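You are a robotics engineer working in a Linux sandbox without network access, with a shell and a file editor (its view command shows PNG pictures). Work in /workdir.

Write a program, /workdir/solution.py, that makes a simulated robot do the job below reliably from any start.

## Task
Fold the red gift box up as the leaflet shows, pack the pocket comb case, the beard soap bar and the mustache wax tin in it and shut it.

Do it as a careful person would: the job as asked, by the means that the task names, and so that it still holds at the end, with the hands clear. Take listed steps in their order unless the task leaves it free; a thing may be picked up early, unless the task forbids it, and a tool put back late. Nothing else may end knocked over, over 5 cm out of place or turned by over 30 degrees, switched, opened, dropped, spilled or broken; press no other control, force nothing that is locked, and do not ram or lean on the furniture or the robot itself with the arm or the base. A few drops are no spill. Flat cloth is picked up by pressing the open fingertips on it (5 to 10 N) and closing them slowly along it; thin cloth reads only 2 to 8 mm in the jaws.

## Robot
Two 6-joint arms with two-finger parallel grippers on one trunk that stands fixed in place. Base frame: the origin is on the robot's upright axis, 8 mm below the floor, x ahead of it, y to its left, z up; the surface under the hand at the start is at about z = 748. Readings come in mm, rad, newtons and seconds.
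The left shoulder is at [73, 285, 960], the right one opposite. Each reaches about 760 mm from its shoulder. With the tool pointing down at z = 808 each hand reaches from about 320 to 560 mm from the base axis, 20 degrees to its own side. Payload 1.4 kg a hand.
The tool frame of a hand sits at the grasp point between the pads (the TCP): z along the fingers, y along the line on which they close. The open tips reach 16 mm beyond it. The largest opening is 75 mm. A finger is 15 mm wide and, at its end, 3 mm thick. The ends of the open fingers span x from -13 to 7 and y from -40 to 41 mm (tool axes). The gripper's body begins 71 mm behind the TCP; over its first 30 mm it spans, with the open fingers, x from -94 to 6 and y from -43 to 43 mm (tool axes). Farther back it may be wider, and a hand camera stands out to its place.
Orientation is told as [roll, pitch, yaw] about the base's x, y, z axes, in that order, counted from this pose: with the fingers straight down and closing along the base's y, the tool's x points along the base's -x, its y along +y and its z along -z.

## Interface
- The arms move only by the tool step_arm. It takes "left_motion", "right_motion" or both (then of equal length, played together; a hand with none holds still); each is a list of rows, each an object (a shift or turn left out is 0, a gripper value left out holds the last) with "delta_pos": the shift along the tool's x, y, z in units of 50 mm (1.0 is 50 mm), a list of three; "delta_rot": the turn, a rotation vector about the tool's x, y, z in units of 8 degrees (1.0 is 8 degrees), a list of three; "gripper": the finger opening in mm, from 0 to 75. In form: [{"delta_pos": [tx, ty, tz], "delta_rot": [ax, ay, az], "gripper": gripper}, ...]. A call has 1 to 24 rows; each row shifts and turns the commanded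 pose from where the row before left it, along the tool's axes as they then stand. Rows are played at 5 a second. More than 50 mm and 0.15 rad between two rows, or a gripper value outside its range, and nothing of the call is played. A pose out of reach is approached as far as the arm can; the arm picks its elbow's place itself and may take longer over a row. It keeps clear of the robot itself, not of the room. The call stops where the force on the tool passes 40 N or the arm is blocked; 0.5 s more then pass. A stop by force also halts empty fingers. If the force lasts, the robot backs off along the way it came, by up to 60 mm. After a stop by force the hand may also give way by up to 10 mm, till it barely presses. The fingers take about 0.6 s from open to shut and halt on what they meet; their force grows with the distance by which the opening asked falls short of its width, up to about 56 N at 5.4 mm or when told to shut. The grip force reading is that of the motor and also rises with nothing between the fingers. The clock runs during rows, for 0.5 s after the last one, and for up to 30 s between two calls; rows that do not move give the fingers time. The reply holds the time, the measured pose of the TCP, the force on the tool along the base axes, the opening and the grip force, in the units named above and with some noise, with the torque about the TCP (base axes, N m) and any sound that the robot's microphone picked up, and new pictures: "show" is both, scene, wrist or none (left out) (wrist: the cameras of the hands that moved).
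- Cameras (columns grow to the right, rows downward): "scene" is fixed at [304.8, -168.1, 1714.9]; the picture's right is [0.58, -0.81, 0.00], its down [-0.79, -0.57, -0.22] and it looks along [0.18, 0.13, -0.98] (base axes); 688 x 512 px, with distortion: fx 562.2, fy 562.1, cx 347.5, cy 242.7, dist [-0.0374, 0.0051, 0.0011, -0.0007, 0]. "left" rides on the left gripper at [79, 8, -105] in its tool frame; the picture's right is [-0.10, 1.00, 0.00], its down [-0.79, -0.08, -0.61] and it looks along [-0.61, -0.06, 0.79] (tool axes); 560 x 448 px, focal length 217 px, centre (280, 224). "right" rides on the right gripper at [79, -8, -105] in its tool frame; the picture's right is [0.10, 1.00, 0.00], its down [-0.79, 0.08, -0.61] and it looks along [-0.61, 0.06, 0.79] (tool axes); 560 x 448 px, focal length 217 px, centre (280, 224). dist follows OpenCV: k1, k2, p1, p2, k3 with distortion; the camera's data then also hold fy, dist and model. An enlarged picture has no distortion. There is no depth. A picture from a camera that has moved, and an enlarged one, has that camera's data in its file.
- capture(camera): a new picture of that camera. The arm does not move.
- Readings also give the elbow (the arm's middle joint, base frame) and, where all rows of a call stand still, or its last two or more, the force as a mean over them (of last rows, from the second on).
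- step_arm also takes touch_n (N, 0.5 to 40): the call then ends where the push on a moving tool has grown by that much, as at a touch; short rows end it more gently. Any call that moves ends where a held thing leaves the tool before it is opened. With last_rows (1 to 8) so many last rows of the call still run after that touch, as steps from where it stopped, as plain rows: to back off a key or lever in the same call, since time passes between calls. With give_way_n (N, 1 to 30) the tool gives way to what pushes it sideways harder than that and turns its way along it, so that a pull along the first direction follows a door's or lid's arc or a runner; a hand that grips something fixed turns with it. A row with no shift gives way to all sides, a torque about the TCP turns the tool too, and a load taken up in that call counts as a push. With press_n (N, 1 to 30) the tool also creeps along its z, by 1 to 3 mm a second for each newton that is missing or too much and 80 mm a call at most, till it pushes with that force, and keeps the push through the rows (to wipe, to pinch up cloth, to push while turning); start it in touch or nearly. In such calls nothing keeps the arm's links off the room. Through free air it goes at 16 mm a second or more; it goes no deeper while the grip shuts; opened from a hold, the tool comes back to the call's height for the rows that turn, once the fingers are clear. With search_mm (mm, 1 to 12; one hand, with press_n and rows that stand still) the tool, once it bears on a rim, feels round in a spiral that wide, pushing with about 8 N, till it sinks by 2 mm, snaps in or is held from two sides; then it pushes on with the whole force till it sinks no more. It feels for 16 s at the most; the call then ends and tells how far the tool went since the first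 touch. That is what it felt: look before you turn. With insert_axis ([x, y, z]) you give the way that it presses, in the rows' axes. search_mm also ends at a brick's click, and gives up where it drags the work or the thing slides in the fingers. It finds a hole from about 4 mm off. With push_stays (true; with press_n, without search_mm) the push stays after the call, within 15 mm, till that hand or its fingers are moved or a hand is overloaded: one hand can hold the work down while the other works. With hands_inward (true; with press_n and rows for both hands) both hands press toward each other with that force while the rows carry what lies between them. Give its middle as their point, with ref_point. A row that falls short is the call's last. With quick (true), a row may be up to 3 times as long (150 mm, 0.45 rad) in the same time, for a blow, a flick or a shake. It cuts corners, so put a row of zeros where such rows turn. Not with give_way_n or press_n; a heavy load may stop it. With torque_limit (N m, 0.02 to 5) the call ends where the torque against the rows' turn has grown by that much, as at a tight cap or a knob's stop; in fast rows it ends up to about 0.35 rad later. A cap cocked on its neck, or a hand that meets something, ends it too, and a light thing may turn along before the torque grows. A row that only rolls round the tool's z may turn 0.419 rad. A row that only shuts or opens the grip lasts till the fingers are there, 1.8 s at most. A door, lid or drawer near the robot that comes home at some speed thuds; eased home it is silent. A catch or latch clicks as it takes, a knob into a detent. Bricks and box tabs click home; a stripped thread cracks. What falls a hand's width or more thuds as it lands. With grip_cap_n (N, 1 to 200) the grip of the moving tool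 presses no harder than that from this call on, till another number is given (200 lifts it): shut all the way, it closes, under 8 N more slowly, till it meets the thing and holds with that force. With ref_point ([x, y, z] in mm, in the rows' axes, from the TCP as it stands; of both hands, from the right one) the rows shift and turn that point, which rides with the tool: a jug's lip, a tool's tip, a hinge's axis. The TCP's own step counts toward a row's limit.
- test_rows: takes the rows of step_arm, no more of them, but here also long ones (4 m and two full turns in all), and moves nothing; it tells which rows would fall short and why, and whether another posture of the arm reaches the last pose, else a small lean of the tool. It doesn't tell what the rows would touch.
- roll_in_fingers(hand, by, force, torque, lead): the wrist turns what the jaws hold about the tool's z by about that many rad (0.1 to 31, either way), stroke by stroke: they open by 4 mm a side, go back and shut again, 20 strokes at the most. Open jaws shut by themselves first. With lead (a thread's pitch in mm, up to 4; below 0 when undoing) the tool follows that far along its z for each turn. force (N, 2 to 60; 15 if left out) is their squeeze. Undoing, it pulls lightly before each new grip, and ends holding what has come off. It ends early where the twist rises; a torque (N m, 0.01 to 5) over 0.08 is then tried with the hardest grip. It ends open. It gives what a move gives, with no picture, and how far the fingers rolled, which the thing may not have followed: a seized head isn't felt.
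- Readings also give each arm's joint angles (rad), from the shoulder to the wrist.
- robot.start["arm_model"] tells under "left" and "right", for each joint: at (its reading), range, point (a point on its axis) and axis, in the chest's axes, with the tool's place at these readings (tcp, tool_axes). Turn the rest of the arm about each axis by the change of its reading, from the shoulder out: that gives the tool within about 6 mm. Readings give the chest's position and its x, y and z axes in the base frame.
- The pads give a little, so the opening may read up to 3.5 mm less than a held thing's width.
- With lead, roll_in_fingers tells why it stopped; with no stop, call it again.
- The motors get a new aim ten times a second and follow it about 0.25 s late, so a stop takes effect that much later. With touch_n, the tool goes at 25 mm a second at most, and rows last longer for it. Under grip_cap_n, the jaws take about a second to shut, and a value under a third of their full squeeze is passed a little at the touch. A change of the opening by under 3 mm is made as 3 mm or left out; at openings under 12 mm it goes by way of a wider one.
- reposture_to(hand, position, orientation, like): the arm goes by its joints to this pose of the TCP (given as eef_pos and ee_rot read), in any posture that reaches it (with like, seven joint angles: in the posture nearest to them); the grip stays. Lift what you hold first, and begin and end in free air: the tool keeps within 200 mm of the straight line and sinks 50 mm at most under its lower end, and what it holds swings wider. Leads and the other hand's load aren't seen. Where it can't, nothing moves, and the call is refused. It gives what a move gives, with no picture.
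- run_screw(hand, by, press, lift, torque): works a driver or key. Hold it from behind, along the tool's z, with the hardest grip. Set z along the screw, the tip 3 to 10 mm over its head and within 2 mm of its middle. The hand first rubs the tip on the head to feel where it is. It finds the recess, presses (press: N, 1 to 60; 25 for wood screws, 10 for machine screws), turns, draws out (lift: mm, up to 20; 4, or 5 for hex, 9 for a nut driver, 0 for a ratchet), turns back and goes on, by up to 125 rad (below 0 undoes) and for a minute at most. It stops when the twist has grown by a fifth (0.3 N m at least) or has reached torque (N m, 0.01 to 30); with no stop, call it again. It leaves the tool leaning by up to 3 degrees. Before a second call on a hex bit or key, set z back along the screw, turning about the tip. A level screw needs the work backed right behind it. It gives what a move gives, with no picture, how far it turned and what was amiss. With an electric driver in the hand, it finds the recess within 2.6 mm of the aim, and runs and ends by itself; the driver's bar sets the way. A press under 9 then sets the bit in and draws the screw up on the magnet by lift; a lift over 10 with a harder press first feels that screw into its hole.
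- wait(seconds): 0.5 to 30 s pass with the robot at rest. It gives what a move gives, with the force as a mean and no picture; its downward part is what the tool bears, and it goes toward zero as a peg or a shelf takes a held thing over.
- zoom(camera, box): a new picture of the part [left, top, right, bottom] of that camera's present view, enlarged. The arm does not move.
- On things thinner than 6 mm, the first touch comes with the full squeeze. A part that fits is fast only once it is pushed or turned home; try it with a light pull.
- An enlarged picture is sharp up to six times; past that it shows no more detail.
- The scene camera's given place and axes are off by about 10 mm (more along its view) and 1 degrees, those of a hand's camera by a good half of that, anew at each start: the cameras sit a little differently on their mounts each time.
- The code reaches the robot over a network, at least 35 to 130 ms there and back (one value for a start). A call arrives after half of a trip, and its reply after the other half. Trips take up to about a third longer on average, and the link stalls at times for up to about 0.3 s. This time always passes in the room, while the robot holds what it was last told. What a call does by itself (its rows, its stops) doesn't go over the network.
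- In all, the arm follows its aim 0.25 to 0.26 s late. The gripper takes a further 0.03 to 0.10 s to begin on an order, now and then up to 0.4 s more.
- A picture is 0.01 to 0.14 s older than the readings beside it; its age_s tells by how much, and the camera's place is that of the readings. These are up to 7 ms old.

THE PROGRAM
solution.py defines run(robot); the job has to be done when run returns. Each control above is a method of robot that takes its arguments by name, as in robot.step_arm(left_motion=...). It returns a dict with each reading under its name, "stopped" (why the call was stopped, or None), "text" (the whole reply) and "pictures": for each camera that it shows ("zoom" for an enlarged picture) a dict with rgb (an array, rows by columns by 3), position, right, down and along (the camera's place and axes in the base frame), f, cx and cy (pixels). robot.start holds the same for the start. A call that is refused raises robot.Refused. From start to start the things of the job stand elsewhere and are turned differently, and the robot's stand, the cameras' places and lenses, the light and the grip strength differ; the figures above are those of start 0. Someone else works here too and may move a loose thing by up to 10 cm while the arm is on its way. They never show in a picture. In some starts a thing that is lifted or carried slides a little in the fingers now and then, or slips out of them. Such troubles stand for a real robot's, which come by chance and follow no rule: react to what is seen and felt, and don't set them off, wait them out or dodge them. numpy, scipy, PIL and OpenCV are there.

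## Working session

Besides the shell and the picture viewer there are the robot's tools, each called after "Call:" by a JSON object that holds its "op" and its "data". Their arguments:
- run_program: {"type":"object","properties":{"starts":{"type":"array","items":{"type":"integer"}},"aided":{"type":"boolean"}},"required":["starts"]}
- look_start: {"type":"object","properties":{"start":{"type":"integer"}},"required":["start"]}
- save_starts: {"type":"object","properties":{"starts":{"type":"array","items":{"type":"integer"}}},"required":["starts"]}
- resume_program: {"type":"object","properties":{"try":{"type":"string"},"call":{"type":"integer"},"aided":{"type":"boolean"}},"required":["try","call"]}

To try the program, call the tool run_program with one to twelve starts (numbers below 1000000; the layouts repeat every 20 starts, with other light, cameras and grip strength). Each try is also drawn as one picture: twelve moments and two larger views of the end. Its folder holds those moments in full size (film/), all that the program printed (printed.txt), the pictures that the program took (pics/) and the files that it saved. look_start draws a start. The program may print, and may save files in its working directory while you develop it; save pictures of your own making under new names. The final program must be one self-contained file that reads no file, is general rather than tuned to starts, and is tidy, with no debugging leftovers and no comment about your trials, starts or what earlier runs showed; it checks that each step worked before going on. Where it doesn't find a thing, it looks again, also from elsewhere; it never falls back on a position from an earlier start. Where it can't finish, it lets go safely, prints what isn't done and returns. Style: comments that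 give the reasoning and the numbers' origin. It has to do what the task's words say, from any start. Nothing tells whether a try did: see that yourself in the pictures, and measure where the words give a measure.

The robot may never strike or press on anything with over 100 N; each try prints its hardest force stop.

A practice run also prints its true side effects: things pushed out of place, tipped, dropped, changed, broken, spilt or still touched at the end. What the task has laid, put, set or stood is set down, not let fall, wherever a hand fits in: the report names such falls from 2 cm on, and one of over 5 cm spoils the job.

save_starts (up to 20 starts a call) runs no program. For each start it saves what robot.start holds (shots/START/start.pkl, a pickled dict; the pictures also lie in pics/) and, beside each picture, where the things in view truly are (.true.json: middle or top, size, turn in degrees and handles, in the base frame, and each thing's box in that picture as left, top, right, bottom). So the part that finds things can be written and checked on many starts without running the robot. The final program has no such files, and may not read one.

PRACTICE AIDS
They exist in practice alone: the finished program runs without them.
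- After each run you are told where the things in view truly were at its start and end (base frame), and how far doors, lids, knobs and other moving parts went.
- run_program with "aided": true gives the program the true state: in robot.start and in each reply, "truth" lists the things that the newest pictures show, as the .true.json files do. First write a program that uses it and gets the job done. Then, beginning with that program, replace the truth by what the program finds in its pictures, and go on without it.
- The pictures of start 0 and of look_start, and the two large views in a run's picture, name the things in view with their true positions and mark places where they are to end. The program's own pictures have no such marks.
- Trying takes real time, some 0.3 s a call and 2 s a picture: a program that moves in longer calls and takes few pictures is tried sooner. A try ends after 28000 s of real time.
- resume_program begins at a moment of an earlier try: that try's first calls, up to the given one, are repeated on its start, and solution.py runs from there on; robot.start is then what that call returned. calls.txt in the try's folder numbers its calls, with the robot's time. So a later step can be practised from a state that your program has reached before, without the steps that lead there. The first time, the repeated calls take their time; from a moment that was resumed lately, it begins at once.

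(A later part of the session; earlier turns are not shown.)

```bash
cd /workdir/src; cat p5_bench.py p7_pack.py
```

```text
# ---------------------------------------------------------------------------- moving and looking

class Bench(Rig):
    """The robot at its table: motions in the box's frame, and what the cameras tell of the box."""

    # (fingertip, facing) for the calibration: four high views, then the postures used in folding.
    SURVEY = [((150, 0, 150), (270, 8, 0)), ((140, 20, 140), (330, 15)), ((150, -30, 140), (225, 15, 320)),
              ((140, 30, 130), (20, 20, 0)), ((150, 80, 75), (270, 22, 290)), ((110, 60, 75), (270, 60, 352)),
              ((120, 30, 70), (245, 60, 335)), ((90, 20, 65), (300, 45, 330)), ((90, -60, 60), (0, 25, 350)),
              ((90, 30, 60), (0, 45, 330)), ((170, 0, 60), (0, 42)), ((120, 30, 60), (0, 32, 300)),
              ((120, 20, 60), (270, 36, 290)), ((190, 10, 60), (270, 8, 320))]
    # From here a hand camera sees the whole box past the fingers, and the scene camera sees it too.
    LOOKOUT = aim((265, -70, 175), facing(345, 50), jaws=0)
    INWARD = aim((50, 110, 1010), facing(345))      # high above the trunk, from the base's origin

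    def __init__(self, robot):
        super().__init__(robot)
        self.cameras = robot.start['pictures']
        self.scene = self.cameras['scene']
        self.scene_fix = np.eye(4)      # corrects the given pose of the scene camera
        self.box = level(385, 0, 740, -90)      # nominal, until the blank has been found
        self.folds = {crease(side, name): 0. for side in HANDS for name in PANELS if name != 'base'}
        self.locked = set()             # the creases that cannot move any more
        self.leaflet = self.table = None
        self.folding = False            # from then on the box stays square before the robot
        self.way_out = {}               # of the hand that holds the box

    def world(self, hand, target, frame=None):
        frame = (self.box if frame is None else frame) @ MIRROR[hand]
        return Aim(frame @ target.pose @ SWAP_FINGERS[hand], frame[:3, :3] @ target.force, target.jaws)

    def own(self, hand, T, jaws=None):
        """A pose of the fingertips in the base frame, as an aim of that hand."""
        return Aim(inv(self.box @ MIRROR[hand]) @ T @ SWAP_FINGERS[hand], np.zeros(3), jaws)

    def here(self, hand):
        arm = self.arms[hand]
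        return self.own(hand, arm.tip(arm.goal.q))

    def stray(self, hand):
        """How far the fingertips have stopped from their goal, in that hand's half of the box frame."""
        return self.arms[hand].error() @ (self.box @ MIRROR[hand])[:3, :3]

    def go(self, hand, *aims, other=(), step=25, turn=.12, exact=False, **options):
        """Move along straight lines, at step mm and turn rad a row; the other hand may move too.
        exact is for motions that end in free air, where the hand can be made to arrive."""
        plans = {hand: aims, OTHER[hand]: other} if other else {hand: aims}
        before = {h: self.arms[h].q for h in plans}
        self.play({h: self.arms[h].line([self.world(h, a) for a in plans[h]], step, turn) for h in plans}, **options)
        if exact:
            free = [h for h in plans if not self.arms[h].goal.force.any()]
            for h in free:
                self.arms[h].learn(before[h])
            self.settle(free)

    def swing(self, targets, frame=None, **options):
        self.play({hand: self.arms[hand].arc(self.world(hand, target, frame).pose, target.jaws)
                   for hand, target in targets.items()}, **options)

    @staticmethod
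    def gate(target):
        """Beside the box and above the things, where the hand has room to turn."""
        u, v, z = target.pose[:3, 3]
        return beside(target, max(225 - u, 15), min(0, 20 - v / 2), max(105 - z, 10))

    def enter(self, hand, target):
        self.swing({hand: self.gate(target)})
        self.go(hand, beside(target))

    def leave(self, hand):
        here = self.here(hand)
        path = [here] + self.way_out.pop(hand, [])
        self.go(hand, *path, self.gate(path[-1]))

    def withdraw(self):
        """Both hands to the lookouts.  The holder goes last, or a bent flap would fling the box away."""
        nominal = level(385, 0, self.box[2, 3], -90)
        for hand in sorted(HANDS, key=lambda h: h in self.way_out):
            u, _, z = self.here(hand).pose[:3, 3]
            if self.folding and (u < 220 or z < 100):
                self.leave(hand)
            elif z < 70:
                self.go(hand, beside(self.here(hand), z=75 - z))
        self.swing(dict.fromkeys(HANDS, self.LOOKOUT), nominal, grip_cap_n=200)

    def park(self):
        """Both hands high up beside their shoulders, out of the scene camera's view of the table."""
        self.swing(dict.fromkeys(HANDS, aim((470, 0, 0), facing(270), jaws=0)), level(215, 0, 985, -90))

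    def scene_view(self, point=None, radius=None):
        """An enlarged picture by the scene camera round a point, or of all that it sees.
        The camera may stand beside the robot; the arm on that side then swings inward for the picture."""
        height, width = self.scene['rgb'].shape[:2]
        window, camera = [0, 0, width, height], self.scene_fix @ camera_pose(self.scene)
        grid = np.array([(x, y, 0) for x in np.linspace(-1, 1, 7) for y in np.linspace(-1, 1, 7)])
        spots = (450, 0, self.box[2, 3]) + grid * (200, 400, 0)
        if point is not None:
            window, spots = self.window(self.scene, camera, point, radius), point + grid * radius / 2
        arm = self.arms['left' if camera[1, 3] > 0 else 'right']
        inward = self.world(arm.hand, self.INWARD, level(0, 0, 0, -90)).pose
        path = [arm.goal]
        if arm.hides(arm.q, camera, spots) > arm.hides(arm.solve(inward), camera, spots) + .15:
            path += arm.arc(inward, None)
            self.play({arm.hand: path})
        picture = self.call('zoom', camera='scene', box=window)['pictures']['zoom']
        if path[1:]:
            self.play({arm.hand: path[::-1]})
        return View(picture, self.scene_fix @ camera_pose(picture))

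    def hand_view(self, hand, point, radius):
        arm = self.arms[hand]
        window = self.window(self.cameras[hand], arm.tip() @ arm.mount, point, radius)
        picture = self.call('zoom', camera=hand, box=window)['pictures']['zoom']
        fix = arm.tip() @ arm.mount @ inv(arm.reading @ TIP @ arm.nominal_mount)
        return View(picture, fix @ camera_pose(picture))

    def scout(self, hand, aside, ahead, camera):
        """All that a hand camera sees from high above the table, with the camera at that azimuth."""
        self.swing({hand: aim((aside, ahead, 245), facing(camera), jaws=75)}, level(290, 0, self.box[2, 3], -90))
        return self.hand_view(hand, self.box[:3, 3], np.inf)

    @staticmethod
    def window(picture, T, point, radius):
        size = np.array(picture['rgb'].shape[1::-1])
        x, y, z = apply(inv(T), point)
        z = max(z, 1)
        half = size * min(.5, picture['f'] * radius / z / size[1])
        centre = np.clip(picture['f'] * np.array([x, y]) / z + (picture['cx'], picture['cy']), half, size - half)
        return [int(n) for n in (*(centre - half), *(centre + half))]

    def find_blank(self):
        """Locate the flat blank.  It lies level, which corrects the scene camera's tilt as well."""
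        for _ in range(3):
            guess = spot_blank(self.scene_view(), self.box[2, 3])
            if guess is not None:
                view = self.scene_view(apply(guess, (0, 60, 0)), 265)
                camera = view.T
                if locate_camera(view, guess) is not None:
                    return camera @ inv(view.T) @ guess
            self.withdraw()
            self.park()
        raise Failure('the flat box cannot be found')

    def calibrate(self):
        self.park()
        for attempt in range(3):
            seen = self.find_blank()
            self.box = level(*seen[:3, 3], yaw_of(seen))
            self.scene_fix = self.box @ inv(seen) @ self.scene_fix
            frame = level(360, .6 * apply(self.box, (0, 50, 0))[1] + 20 * attempt, self.box[2, 3], -90)
            fits = [Calibration(arm, self.box) for arm in self.arms.values()]
            for number, (point, posture) in enumerate(self.SURVEY):
                before = {hand: arm.q for hand, arm in self.arms.items()}
                self.swing(dict.fromkeys(HANDS, aim(point, facing(*posture), jaws=75)), frame)
                for hand, arm in self.arms.items():
                    arm.learn(before[hand])
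                pictures = self.play(dict.fromkeys(HANDS, []), show='wrist')['pictures']
                for fit in fits:
                    fit.add(pictures[fit.arm.hand])
                    if number == 3:     # a first estimate, before the hands go low
                        fit.rough([40, 40, 30, 30, 20, 20, 14, 10, 7, 5, 3, 2, 2])
            for fit in fits:
                fit.rough([10, 7, 5, 3, 2, 2])
            agreed = all([fit.fine() for fit in fits])
            self.park()
            if agreed and apart(self.find_blank(), self.box)[0] < 8:    # nobody has moved the blank
                break
        else:
            raise Failure('the arms cannot be calibrated')
        # So far all is in the scene camera's frame; the shoulders know better where the robot is.
        centring = shift(*np.mean([a.chain.points[0] - apply(a.base, a.chain.points[0]) for a in self.arms.values()], 0))
        self.box, self.scene_fix = centring @ self.box, centring @ self.scene_fix
        for arm in self.arms.values():
            arm.base = centring @ arm.base
        self.leaflet = find_leaflet(self.scene_view(), self.box)
        self.table = find_table([self.scout(hand, 350, 0, 350) for hand in HANDS], self.box)

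    def inspect(self, expected):
        """Measure the box's pose and folds from the lookouts; expected holds the folds that should have changed."""
        middle = apply(self.box, (0, 60 if expected.get('back', self.folds['back']) < 60 else 0, 40))
        for radius in 240, 340:
            views = [self.scene_view(middle, radius)] + [self.hand_view(h, middle + (0, 0, 40), radius) for h in HANDS]
            measurement = Measurement(views, self.box)
            if radius > 240:
                measurement.search(self.folds)
            box, folds, share = measurement.fit(self.folds, expected, self.locked)
            if share > .55:
                self.box, self.folds = box, folds
                return
        raise Failure('the box cannot be made out any more')

    def find(self, name):
        """Where a thing lies now, by the scene camera or else by a hand camera from several places."""
        z = self.box[2, 3]
        self.park()
        for guess in spot_thing(self.scene_view(), name, z):
            if (place := fit_thing(self.scene_view(guess[:3, 3], 110), name, guess)) is not None:
                return place
        for hand in sorted(HANDS, key=lambda h: h != THINGS[name].hand):
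            for outlook in (400, 0, 270), (280, 0, 350), (300, 120, 290), (130, 0, 270):
                for guess in spot_thing(self.scout(hand, *outlook), name, z):
                    if (place := fit_thing(self.hand_view(hand, guess[:3, 3], 130), name, guess)) is not None:
                        return place
            self.park()
        raise Failure(f'the {name} cannot be found')


# ---------------------------------------------------------------------------- carrying

def hand_corners(jaws):
    """The corners of a hand, from its fingertips: fingers, body, camera and wrist."""
    return np.array([(x, side * y, z) for side in (-1, 1) for x, y, z in (
        (7, jaws / 2 + 3, 0), (-90, jaws / 2 + 29, -73), (7, jaws / 2 + 29, -73), (-93, 43, -108),
        (102, 21, -115), (102, 21, -143), (-84, 40, -200))])


class Packer(Folder):
    """Sliding the blank about, and picking up and setting down the three things."""

    def edges(self):
        """Points along the edges of all panels as they are folded now, in the box frame."""
        return Measurement.place(sheet_poses(self.folds), EDGE_SHEET, EDGE)

    def course(self, goal, most_travel=np.inf, most_turn=180):
        """Poses of the box on its way toward the goal; it gives way to the leaflet."""
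        pivot = np.array([0, 49., 0])       # the middle of the smallest circle round the blank
        turn = np.clip(yaw_of(inv(self.box) @ goal), -most_turn, most_turn)
        start = apply(self.box, pivot)
        travel = apply(goal, pivot) - start
        travel = unit(travel) * min(norm(travel), most_travel)
        course, edges = [self.box], self.edges()
        for part in np.linspace(0, 1, 7)[1:]:
            T = level(*(start + part * travel), yaw_of(self.box) + part * turn) @ shift(*-pivot)
            while leaflet_room(self.leaflet, apply(T, edges)) < 6:
                T = shift(-2, 0, 0) @ T
            course.append(T)
        return course

    def drag(self, goal):
        """One stroke of sliding and turning the box toward the goal, with both hands pressing on it."""
        course, plans = self.course(goal, 140, 40), {}
        if self.folding:
            for hand in HANDS:
                self.hold_any_side(hand)
                plans[hand] = [self.own(hand, self.world(hand, self.here(hand), T).pose) for T in course]
        else:
            spots = np.array([(u, v, 4) for u in range(-190, 191, 10) for v in range(-100, 270, 10)
                              if within(OUTLINE, (u, v)) > 16 and (v < 110 or abs(u) < 50)])
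            tracks = np.stack([apply(T, spots) for T in course], 1)
            overhang = [min(within(self.table, point) for point in track[::3]) < 12 for track in tracks]
            middle = apply(course[3], (0, 49, 0))
            for hand, side in zip(HANDS, (1, -1)):
                handy = (np.clip(middle[0], 340, 400), middle[1] + 160 * side, middle[2])
                track = tracks[np.where(overhang, np.inf, (norm(tracks - handy, axis=2) ** 2).sum(1)).argmin()]
                R = self.world(hand, aim((0, 0, 0), facing(340, 20, 350)), level(0, 0, 0, -90)).pose[:3, :3]
                plans[hand] = [self.own(hand, pose(R, point), 0) for point in track]
            self.swing({hand: beside(plans[hand][0], z=45) for hand in HANDS})
            self.go('left', beside(plans['left'][0], z=6), other=[beside(plans['right'][0], z=6)], step=12, exact=True)
        self.go('left', *self.rubbing(plans['left'], 8, .5), other=self.rubbing(plans['right'], 8, .5), step=40)
        self.box = course[-1]
        self.go('left', beside(self.here('left'), z=25), other=[beside(self.here('right'), z=25)], step=10)

    @staticmethod
    def rubbing(track, force, friction):
        """Press down, follow the track in short rows while leaning against the table's friction, and let up."""
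        down = np.array([0., 0, -force])
        aims = [track[0]._replace(force=down)] * 2
        for a, b in zip(track, track[1:]):
            pull = friction * force * unit((b.pose - a.pose)[:3, 3])
            aims += [Aim(between(a.pose, b.pose, part), down + pull, None) for part in (1 / 3, 2 / 3, 1)]
        return aims + [aims[-1]] * 2 + [track[-1]._replace(force=down), track[-1]]

    def comfort(self, hand, T, jaws=70):
        """Degrees left to the nearest joint limit at T and above it; below 0 where the hand cannot go."""
        arm, joints, edges = self.arms[hand], [], self.edges()
        card, faces = apply(self.box, edges[edges[:, 2] > 12]), ConvexHull(hand_corners(jaws)).equations
        for place in T, shift(0, 0, 70) @ T:
            corners = apply(place, hand_corners(jaws))
            near_trunk = (corners[:, 0] < 182) & (corners[:, 2] < 885)
            in_card = (apply(inv(place), card) @ faces[:, :3].T + faces[:, 3] < 3).all(1)
            beyond_table = np.abs(corners[:, 1]) > 590      # there may be a wall
            if near_trunk.any() or in_card.any() or beyond_table.any() or leaflet_room(self.leaflet, corners) < 15:
                return -1
            try:
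                joints.append(arm.solve(place))
            except Trouble:
                return -1
        if np.abs(joints[0] - joints[1]).max() > .6:        # the wrist would have to flip over on the way
            return -1
        return np.degrees(np.abs(np.array(joints)[..., None] - arm.chain.limits).min())

    def plan_grip(self, name, place):
        """The fingertips' pose in the thing's frame, or None.  The jaws close across its width, and the
        hand leans toward its camera by an angle that will also suit inside the box."""
        thing, options = THINGS[name], []
        for turn in range(0, 360, 30 if thing.round else 180):
            for rank, lean in enumerate(thing.leans):
                grip = pose(facing(turn, lean), (0, 0, 4 + 6 * cos_sin(lean)[1]))
                margin = self.comfort(thing.hand, place @ grip)
                if margin > 5:
                    options.append((min(margin, 20) - 4 * rank, grip))
        return max(options, key=lambda option: option[0])[1] if options else None

    def shut(self, hand, force):
        """Close the jaws gently, for as long as they still move."""
        arm = self.arms[hand]
        for _ in range(6):
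            width = arm.width
            self.play({hand: [arm.goal._replace(jaws=0)] * 4}, grip_cap_n=force)
            if width - arm.width < 1:
                return

    def pick(self, name):
        """Grip a thing.  Gives its pose and the pose of the fingertips in its frame."""
        thing = THINGS[name]
        hand, place = thing.hand, self.places[name]
        for _ in range(4):
            grip = self.plan_grip(name, place)
            if grip is None:
                self.fetch(name, place)
                raise Trouble(f'the {name} had to be drawn within reach')
            over = self.own(hand, place @ grip, min(75, thing.size[1] + 26))
            self.swing({hand: beside(over, z=70)}, grip_cap_n=200)
            self.go(hand, beside(over, z=32), exact=True)
            before, place = place, fit_thing(self.hand_view(hand, place[:3, 3], 130), name, place)
            if place is None:
                raise Trouble(f'the {name} is no longer where it was')
            if alike(before, place, 12, .2):
                break
            self.go(hand, beside(over, z=70))       # it has been moved meanwhile
        else:
            raise Trouble(f'the {name} does not stay put')
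        at = self.own(hand, place @ grip)
        self.go(hand, beside(at, z=22), beside(at, z=8), step=8, exact=True)
        self.go(hand, at, step=2)
        self.shut(hand, 12)
        self.check_grip(name)
        self.carrying = name, at
        return place, grip

    def check_grip(self, name):
        if abs(self.arms[THINGS[name].hand].width - THINGS[name].size[1]) > 5:
            raise Trouble(f'the {name} is not in the jaws')

    def let_go(self, name, target, spare):
        """Lower the held thing the last bit, and open the jaws once it rests."""
        hand = THINGS[name].hand
        self.check_grip(name)
        self.go(hand, *[target._replace(force=np.array([0., 0, -2]))] * 2, step=2)
        self.carrying = None
        self.go(hand, *[target._replace(jaws=self.arms[hand].width + spare)] * 4, grip_cap_n=200)
        self.go(hand, beside(target, z=28), step=10)

    def put_back(self):
        """Return the thing that is still held to where it was picked up."""
        (name, at), self.carrying = self.carrying, None
        hand = THINGS[name].hand
        self.check_grip(name)
        here = self.here(hand)
        if apart(here.pose, at.pose)[0] > 10:
            self.go(hand, beside(here, z=max(0, 85 - here.pose[2, 3])), step=10)
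            self.swing({hand: beside(at, z=78)})
            self.go(hand, beside(at, z=10), step=10, exact=True)
        self.let_go(name, at, 15)

    def fetch(self, name, place):
        """Slide a thing that cannot be gripped where it lies toward an easier place, under a fingertip."""
        hand, top = THINGS[name].hand, apply(place, (0, 0, THINGS[name].size[2] + 1))
        side = 1 if hand == 'left' else -1
        end = top + 90 * unit((400, side * 380, top[2]) - top)
        postures = [facing(camera, lean, toward) for camera in range(0, 360, 30)
                    for lean, toward in ((0, 0), (20, 0), (20, 180), (35, 180), (50, 180), (20, 90 * side), (35, 60 * side))]
        R = max(postures, key=lambda R: min(20, *(self.comfort(hand, pose(R, point), 0) for point in (top, end))))
        track = [self.own(hand, pose(R, point), 0) for point in np.linspace(top, end, 5)]
        self.swing({hand: beside(track[0], z=60)})
        self.go(hand, beside(track[0], z=6), step=12, exact=True)
        self.go(hand, *self.rubbing(track, 4, .4), beside(track[-1], z=50))

    def in_the_way(self, name, place):
        """Whether a thing lies on the blank, or where the blank and the hands will sweep the table."""
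        outline = apply(place, thing_outline(name))
        return np.abs(outline[:, 1]).min() < 305 or any(
            within(OUTLINE, point) > -25 for T in self.course(level(335, 0, self.box[2, 3], -90))
            for point in apply(inv(T), outline))

    def put_aside(self, name):
        """Set a thing down on bare table at its hand's side, carrying it no higher than it must go."""
        hand, side = THINGS[name].hand, 1 if THINGS[name].hand == 'left' else -1
        others = np.vstack([apply(self.places[n], thing_outline(n)) for n in THINGS if n != name])
        place, grip = self.pick(name)
        options = [level(x, side * y, self.box[2, 3], yaw_of(place) + turn) for x in range(300, 530, 20)
                   for y in range(340, 500, 20) for turn in range(-90, 91, 30)]
        options.sort(key=lambda T: norm(T[:2, 3] - (420, side * 340)) + .5 * apart(T, place)[0] + 10 * apart(T, place)[1])
        for goal in options:
            outline = apply(goal, thing_outline(name))
            if (norm(outline[:, None] - others, axis=2).min() > 40
                    and not self.in_the_way(name, shift(0, -12 * side, 0) @ goal)
                    and min(within(self.table, point) for point in outline) > 10
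                    and self.comfort(hand, goal @ grip) > 8):
                break
        else:
            raise Trouble(f'there is no room for the {name}')
        target = self.own(hand, goal @ grip)
        self.go(hand, beside(self.here(hand), z=36), beside(target, z=36), step=15)
        self.go(hand, beside(target, z=10), step=10, exact=True)
        self.let_go(name, target, 15)
        self.go(hand, beside(target, z=70))

    def pack(self, name):
        """Set a thing down in the box, tilted toward the robot so that the hand clears the open lid."""
        thing = THINGS[name]
        hand, (_, grip) = thing.hand, self.pick(name)
        grip = pose(rz(-yaw_of(grip))) @ grip       # the thing is the same either way round
        target = Aim(thing.berth @ grip, np.zeros(3), None)
        self.go(hand, beside(self.here(hand), z=60), step=15)
        self.swing({hand: beside(target, 190, -40, 78)})
        # The way in slants, so that the wrist cannot come down on the lid's edge.
        way_in = [beside(target, 0, -30, 78), beside(target, 0, -8, 70), beside(target, z=45)]
        self.go(hand, *way_in[:2], exact=True)
        self.go(hand, way_in[2], beside(target, z=24), step=10, exact=True)
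        self.go(hand, beside(target, z=10), step=5)
        self.let_go(name, target, 8)
        if name == 'comb case':
            # The open hand does not fit beside the front wall, so the comb is shoved there from the middle.
            def finger(v, z):
                return aim((14, v, z), rx(np.interp(v, (0, 28), (12, 21))) @ facing(0, 4), jaws=0)

            self.go(hand, *[finger(15, 32)] * 4, finger(28, 30), finger(28, 10), step=8, exact=True)
            self.go(hand, finger(-2, 10), step=4, exact=True)
            self.go(hand, finger(5, 10), finger(6, 40), step=5)
        self.go(hand, self.here(hand)._replace(jaws=0), *way_in[::-1])
```

```bash
cd /workdir/src; cat p8_job.py dev.py ed.py st.py
```

```text
# ---------------------------------------------------------------------------- the job

class Job(Packer):
    """The order of the steps, each with its check."""

    STATION = 391       # x of the box: nearer, the hand cameras meet the trunk; farther, the wrists meet their limits
    # The farthest that the hands get behind the box; the leading hand's side has u > 0.
    BEHIND = [(146, 200, 25), (295, 240, 62), (353, 227, 36), (-229, 158, 28)]

    def __init__(self, robot):
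        super().__init__(robot)
        self.places = {}            # where each thing was last seen
        self.lead = 'right'         # the hand that works behind the box

    def back_off(self):
        """After a stop: set down what is held, loosen the jaws and draw the hands back along their fingers."""
        if self.carrying:
            with suppress(Trouble):
                self.put_back()
        for hand in HANDS:
            here = self.here(hand)
            u, _, z = here.pose[:3, 3]
            if hand in self.way_out or z > 215 or (u > 220 and z > 100):
                continue
            loose = here._replace(jaws=min(75, self.arms[hand].width + 10))
            for way in -50 * here.pose[:3, 2] + (0, 0, 15), (10, 0, 40), (40, 0, 10):
                with suppress(Trouble):
                    self.go(hand, *[loose] * 3, beside(loose, *way), step=10, grip_cap_n=200)
                    break

    def get_clear(self):
        for _ in range(3):
            with suppress(Trouble):
                return self.withdraw()
            self.back_off()
        raise Failure('the hands cannot get clear of the box')

    def until(self, what, done, action, hand=None, tries=3, **expected):
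        """Do the action, draw back and look, until the check passes.  expected: the folds it should leave."""
        for attempt in range(tries + 1):
            if done():
                return
            if attempt == tries:
                raise Failure(f'could not {what}')
            try:
                action()
            except Trouble as trouble:
                print(f'{what}: {trouble}')
                self.back_off()
            self.get_clear()
            self.inspect({crease(hand, name): angle for name, angle in expected.items()})

    def bend(self, hand, action, least, tries=3, settle=False, **expected):
        """Repeat a fold until the first of the named panels keeps at least that angle."""
        def attempt():
            if settle:
                self.settle_box()
            action(hand)

        name = next(iter(expected))
        self.until(f'fold the {crease(hand, name)}', lambda: self.angle(hand, name) >= least, attempt,
                   hand, tries, **expected)

    def lock(self, hand, *names):
        """These creases stay square from now on, and are no longer measured."""
        self.locked |= {crease(hand, name) for name in names}
        self.folds.update(dict.fromkeys(self.locked, 90.))

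    def slide(self, x=STATION, slack=8):
        """Bring the box square before the robot, its middle at that x."""
        goal = level(x, 0, self.box[2, 3], -90)
        self.until('slide the box into place', lambda: alike(self.box, goal, 15, .06) and abs(self.box[0, 3] - x) < slack,
                   lambda: self.drag(goal), tries=14)

    def farthest(self, wanted, points, hand='right'):
        """The x for the box, up to the wanted one, at which those points on that hand's side clear the leaflet."""
        while leaflet_room(self.leaflet, apply(level(wanted, 0, self.box[2, 3], -90) @ MIRROR[hand], points)) < 12:
            wanted -= 2
        return wanted

    def settle_box(self):
        """Put the box where the hands can work behind it, if the folding has shoved it away."""
        self.slide(self.farthest(385, np.vstack([self.edges(), self.BEHIND]), self.lead), slack=13)

    def clear_table(self):
        self.places = {name: self.find(name) for name in THINGS}
        for name in sorted(THINGS, key=lambda n: -abs(self.places[n][1, 3])):
            if self.in_the_way(name, self.places[name]):
                self.until(f'move the {name} aside', lambda: not self.in_the_way(name, self.locate(name)),
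                           lambda: self.put_aside(name), tries=6)
        self.withdraw()

    def locate(self, name):
        self.places[name] = self.find(name)
        return self.places[name]

    def lift_back_wall(self):
        self.lead = max('right', 'left', key=lambda hand: self.farthest(385, self.BEHIND, hand))
        self.slide(self.farthest(335, RIM))
        self.folding = True
        self.lift_wall('back')

    def lift_wall(self, wall):
        def attempt(hand):
            self.bend(hand, lambda h: self.pop_ear(h, wall), 22, tries=6, **{wall + '_ear': 33})
            self.raise_wall(hand, wall)

        self.bend(self.lead, attempt, 28, **{wall: 40, wall + '_ear': 36})
        self.until(f'flatten the {wall} ear', lambda: self.angle(self.lead, wall + '_ear') < 19,
                   lambda: self.flatten_ear(self.lead, wall), self.lead, **{wall + '_ear': 12})

    def lift_front_wall(self):
        self.slide(self.farthest(self.STATION, self.edges()))
        self.lift_wall('front')

    def stand_long_walls(self):
        self.bend(self.lead, self.stand_back, 85, settle=True, back=92, back_ear=-4)
        self.bend(self.lead, self.stand_front, 85, settle=True, front=91, front_ear=-5)

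    def fold_ears(self):
        for hand in self.lead, OTHER[self.lead]:
            self.bend(hand, self.fold_back_ear, 85, settle=True, back_ear=93)
            self.bend(hand, self.fold_front_ear, 85, settle=True, front_ear=93)
        # Folding its ears may leave a wall leaning out.  They would then stand too high for the sides to close over.
        self.bend(self.lead, lambda hand: self.stand_back(hand, 94, 3), 85, settle=True, back=89)
        self.bend(self.lead, lambda hand: self.stand_front(hand, 94, 3), 85, settle=True, front=89)

    def fold_side(self, hand):
        clicks = self.clicks        # each side has two tabs
        self.slide()
        self.until(f'lift the {hand} side', lambda: self.side_lift(hand) > 22, lambda: self.pop_side(hand),
                   hand, 8, top=8, inner=24)
        self.bend(hand, self.raise_side, 35, outer=46, top=8, inner=33)
        self.until(f'latch the {hand} side', lambda: self.clicks >= clicks + 2, lambda: self.latch_side(hand),
                   hand, 4, outer=90, top=90, inner=90)
        self.lock(hand, 'outer', 'top', 'inner', 'front_ear', 'back_ear')

    def fold_left_side(self):
        self.fold_side('left')

    def fold_right_side(self):
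        self.fold_side('right')
        self.lock(None, 'front', 'back')

    def is_packed(self, name):
        u, v, _ = np.abs(apply(inv(self.box) @ self.locate(name), thing_outline(name))).max(0)
        return u < 88 and v < 60

    def pack_things(self):
        self.slide()
        for name in THINGS:
            self.until(f'pack the {name}', lambda: self.is_packed(name), lambda: self.pack(name), tries=6)

    def fold_flaps(self):
        self.slide()
        for hand in HANDS:
            self.bend(hand, self.fold_wing, 85, wing=92)
        self.bend('right', self.fold_tuck, 60, tuck=73)

    def shut_lid(self):
        self.slide()
        self.bend('right', self.lower_lid, 38, lid=48, tuck=73)
        for hand in HANDS:
            self.lock(hand, 'wing')
        self.bend('right', self.tuck_in, 66, lid=74, tuck=101)
        self.bend('right', self.press_lid, 87, lid=90)

    STEPS = ('calibrate', 'clear_table', 'lift_back_wall', 'lift_front_wall', 'stand_long_walls', 'fold_ears',
             'fold_left_side', 'fold_right_side', 'pack_things', 'fold_flaps', 'shut_lid')


def run(robot):
    job = Job(robot)
    for number, step in enumerate(job.STEPS):
        try:
            getattr(job, step)()
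        except (Trouble, Failure) as reason:
            print(f'Stopped: {reason}.  Not done:', ', '.join(job.STEPS[number:]).replace('_', ' '))
            with suppress(Failure):
                job.back_off()
                job.get_clear()
            return
    print('The box is folded, packed and shut.')

# ======================= development layer (never part of the final file) =======================
import pickle,builtins,sys,time,traceback
np.set_printoptions(suppress=True,precision=1,linewidth=200)
def print(*a):
    for f in ('o.txt','trace.txt'): builtins.print(*a,file=open(f,'a'))
def trace(*a): builtins.print(*a,file=open('trace.txt','a'))
GEO=pickle.load(open('/workdir/dev/truthgeo.pkl','rb'))[0]
FULL={'comb case':'pocket comb case','soap bar':'beard soap bar','wax tin':'mustache wax tin'}
def short(k): return ''.join({'left':'L','right':'R','front':'f','back':'b','lid':'l','tuck':'tk','front_ear':'fe','back_ear':'be','outer':'o','top':'t','inner':'i','wing':'w'}[w] for w in k.split())
def tkey(n): return n.replace('lid wing','wing').replace('wall top','top').replace(' wall','').replace(' ear','_ear').replace(' flap','')
def tfolds(s):
    T={tkey(n[13:]):t for n,t in s.truth.items() if 'now' in t}; A={n:t['now'] for n,t in T.items()}
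    def tilt(n):
        a=s.box[:3,:3].T@T[n]['axis']*(1 if 'left' in n else -1); return np.degrees(np.arctan2(a[2],a[1]))
    for n in T:
        if 'back_ear' in n: A.setdefault('back',tilt(n))
        if 'front_ear' in n: A.setdefault('front',-tilt(n))
    for n in T:
        if 'wing' in n: A.setdefault('lid',(tilt(n)+90)%360-90-A.get('back',91 if s.folds['back']>60 else s.folds['back']))
    return A
def tbox(s):
    X=[];Y=[];yaw=None
    for n,t in s.truth.items():
        if n=='red gift box': X.append([0,0]);Y.append(t['centre'][:2]); yaw=t['yaw']; s.__dict__.setdefault('tz',t['foot_top_z'][0])
        if n[13:] in ('front wall','back wall','left outer wall','right outer wall'): X.append(GEO[n[13:]+':pivot']);Y.append(t['pivot'][:2])
    if yaw is None: return None
    X=np.array(X);Y=np.array(Y);a=X-X.mean(0);b=Y-Y.mean(0); c,n=cos_sin(yaw)
    R=rz(np.degrees(np.arctan2((a[:,0]*b[:,1]-a[:,1]*b[:,0]).sum()+3000*n,(a*b).sum()+3000*c)))
    return s.G@pose(R,np.r_[Y.mean(0)-R[:2,:2]@X.mean(0),s.tz])
def titem(s,n):
    t=s.truth.get(FULL[n]); return None if t is None else s.G@level(*t['centre'][:2],t['foot_top_z'][0],t['yaw'])
def rel(A,B): D=inv(A)@B; return np.r_[D[:2,3],yaw_of(D)]
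class Dev(Job):
    G=np.eye(4); calls=0; truth={}; shown={}; nview=0; tag=''; CHEAT=()
    def call(s,control,**a):
        r=Job.call(s,control,**a); s.calls+=1; s.reply={k:v for k,v in r.items() if k!='pictures'}
        new={t['name']:t for t in r.get('truth',[])}; s.truth={**s.truth,**new} if control=='zoom' else new
        for l in r['text'].split('\n'):
            if l.startswith(('stopped','heard')) or 'out of reach' in l: (trace if 'held thing' in l and not s.carrying else print)('  !!',s.calls,where(),l[:170].replace('; the commanded pose is now the measured one',''))
        return r
    def state(s,hands):
        B=tbox(s); A=tfolds(s); ch={k:v for k,v in A.items() if abs(v-s.shown.get(k,0))>(.4 if v<6 else 1.5)}; s.shown={**s.shown,**ch}
        trace(s.calls,where(),*['%s%s g%.0f F%s'%(h[0].upper(),s.own(h,s.arms[h].tip()).pose[:3,3],s.arms[h].width,np.int32(np.round((inv(s.box@MIRROR[h]))[:3,:3]@s.reply.get(h+'_wrist_force',(0,0,0))))) for h in hands],
            '' if B is None or np.abs(rel(s.box,B)).max()<1.5 else 'box%s'%rel(s.box,B),*["%s=%.*f"%(short(k),int(abs(v)<6),v) for k,v in sorted(ch.items())],
            *['%s%s t%s'%(n[:4],np.int32(np.round(apply(inv(s.arms[THINGS[n].hand].tip())@s.G,s.truth[FULL[n]]['centre']))),s.truth[FULL[n]].get('tilt')) for n in THINGS if s.carrying and FULL[n] in s.truth and norm(titem(s,n)[:3,3]-s.arms[THINGS[n].hand].tip()[:3,3])<40])
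    SLOW=()
    def go(s,hand,*a,**k):
        if where() in s.SLOW:
            for x in a: Job.go(s,hand,x,**k); s.hand_view(OTHER[hand],s.arms[hand].tip()[:3,3],90); s.hand_view(hand,s.arms[hand].tip()[:3,3],70); s.state([hand])
            raise Failure('slow')
        Job.go(s,hand,*a,**k); s.state([hand]+[OTHER[hand]]*bool(k.get('other')))
    def wait(s,t): Job.wait(s,t); s.state([])
    def log(s,cam,v):
        pic=s.lastpic; pickle.dump(dict(call=s.calls,cam=cam,by=where(),pic={**pic,'rgb':cv2.imencode('.jpg',pic['rgb'],[1,96,cv2.IMWRITE_JPEG_SAMPLING_FACTOR,cv2.IMWRITE_JPEG_SAMPLING_FACTOR_444])[1]},T=v.T,box=s.box,G=s.G,truth=s.truth,tips={h:a.tip() for h,a in s.arms.items()},widths={h:a.width for h,a in s.arms.items()}),open('views.pkl','ab')); return v
    def scene_view(s,*a): return s.log('scene',Job.scene_view(s,*a))
    def hand_view(s,h,*a): return s.log(h,Job.hand_view(s,h,*a))
    def calibrate(s):
        Job.calibrate(s); B=tbox(s)
        if B is not None: s.G=s.box@inv(B)
        print('cal',s.calls,'box',s.box[:3,3],'%.0f'%yaw_of(s.box),'gauge',None if B is None else (s.box-B)[:3,3],'leaflet',None if s.leaflet is None else rel(np.eye(4),s.leaflet))
    def inspect(s,creases):
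        B0,F0=s.box,dict(s.folds); o=''; s.truth={}
        try: Job.inspect(s,creases)
        finally:
            B=tbox(s); A=tfolds(s)
            if B is not None: o='err%s'%rel(B,s.box) if np.abs(rel(B,s.box)).max()>2 else ''
            pickle.dump(dict(call=s.calls,creases=creases,box0=B0,folds0=F0,box=s.box,folds=dict(s.folds),tbox=B,tfolds=A,tag=s.tag,locked=set(s.locked)),open('insp.pkl','ab'))
            print(s.calls,s.tag,*['mv%s'%np.int32(rel(B0,s.box))]*int(np.abs(rel(B0,s.box)).max()>3),*[o]*bool(o),*['sh%.2f'%s.share]*int(s.share<.72),*['%s=%.0f%s'%(short(k),v,'(%.0f)'%A[k] if abs(A.get(k,v)-v)>4 else '') for k,v in sorted(s.folds.items()) if k in creases or (abs(v-F0[k])>6 or abs(A.get(k,v)-v)>8) and k[-3:] not in('top','ner')])
    def find(s,n):
        T=Job.find(s,n); A=titem(s,n); trace('find',n,rel(np.eye(4),T))
        if A is not None and norm((T-A)[:2,3])>5: print('  find err',n,(T-A)[:2,3])
        if s.folds['back']>60 and abs(rel(s.box,T)[0])<100: print('  in',n[:4],np.int32(rel(s.box,T)))
        return T
    def save(s,name):
        d={k:v for k,v in s.__dict__.items() if k not in('robot','views','lastpic')}; d['arms']={h:{**a.__dict__,'goal':tuple(a.goal),'chain':a.chain.__dict__} for h,a in s.arms.items()}; d['way_out']={}
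        pickle.dump(d,open(name+'.pkl','wb')); print('--',name,s.calls)
def where():
    f=sys._getframe(1)
    while f and (f.f_code.co_name in ('call','play','go','wait','state','swing','settle','log','scene_view','hand_view','<listcomp>','<lambda>','enter','leave')): f=f.f_back
    return '%s:%d'%(f.f_code.co_name,f.f_lineno-f.f_code.co_firstlineno) if f else '?'
_mf=Measurement.fit
def _m(s,*a): r=_mf(s,*a); Dev.share=r[2]; return r
Measurement.fit=_m
_vi=View.__init__
def _v(s,p,T): Dev.lastpic=p; _vi(s,p,T)
View.__init__=_v
def _tagged(n):
    f=getattr(Job,n)
    def g(s,*a,**k): s.tag=n+''.join(' '+x[0] for x in a if isinstance(x,str)); return f(s,*a,**k)
    setattr(Dev,n,g)
for _n in 'drag put_aside pack pop_ear raise_wall flatten_ear stand_back stand_front fold_back_ear fold_front_ear pop_side raise_side latch_side fold_wing fold_tuck lower_lid tuck_in press_lid'.split(): _tagged(_n)
def load(robot,f):
    s=Dev.__new__(Dev); s.__dict__=pickle.load(open(f,'rb')); s.robot=robot; s.__dict__.pop('share',0)
    for h,d in list(s.arms.items()):
        a=Arm.__new__(Arm); a.__dict__=d; c=Chain.__new__(Chain); c.__dict__=d['chain']; a.chain=c; a.goal=Waypoint(*a.goal); s.arms[h]=a
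    return s
RESUME=UNTIL=None
def run(robot):
    steps=Job.STEPS; t0=time.time()
    if RESUME: s=load(robot,'/workdir/runs/%s/%s.pkl'%RESUME); steps=steps[steps.index(RESUME[1])+1:]
    else: s=Dev(robot)
    try:
        for step in steps:
            getattr(s,step)(); s.save(step)
            if step==UNTIL: break
        else: print('DONE')
    except (Trouble,Failure) as e: print('FAILED',s.calls,repr(e),[f'{f.name}:{f.lineno}' for f in traceback.extract_tb(e.__traceback__)][1:])
    except Exception: print('CRASH',traceback.format_exc())
    with suppress(Failure): s.back_off(); s.get_clear()
    print('real %.0f s'%(time.time()-t0))
def sub(f,a,b):
    s=open(f).read(); assert a in s,(f,a); open(f,'w').write(s.replace(a,b))
def cut(f,a,b,new):
    s=open(f).read(); i=s.index(a); j=s.index(b,i) if b else len(s); open(f,'w').write(s[:i]+new+s[j:])
# true folds after given actions:  python3 st.py 117 "raise_side crease_ridge" "outer top inner back front"
from lv import *
for r in sorted(glob.glob(f'/workdir/runs/{sys.argv[1]}_*')):
    o=[]
    for i in stream(r+'/insp.pkl'):
        t=i['tag'].split()
        if t and t[0] in sys.argv[2].split():
            h={'l':'left','r':'right'}.get(t[-1],'right'); o.append(t[0][0]+t[0].split('_')[-1][0]+t[-1].upper()+':'+'/'.join('%.0f'%i['tfolds'].get(crease(h,k),np.nan) for k in sys.argv[3].split()))
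    print(r.split('start')[-1],*o)
```

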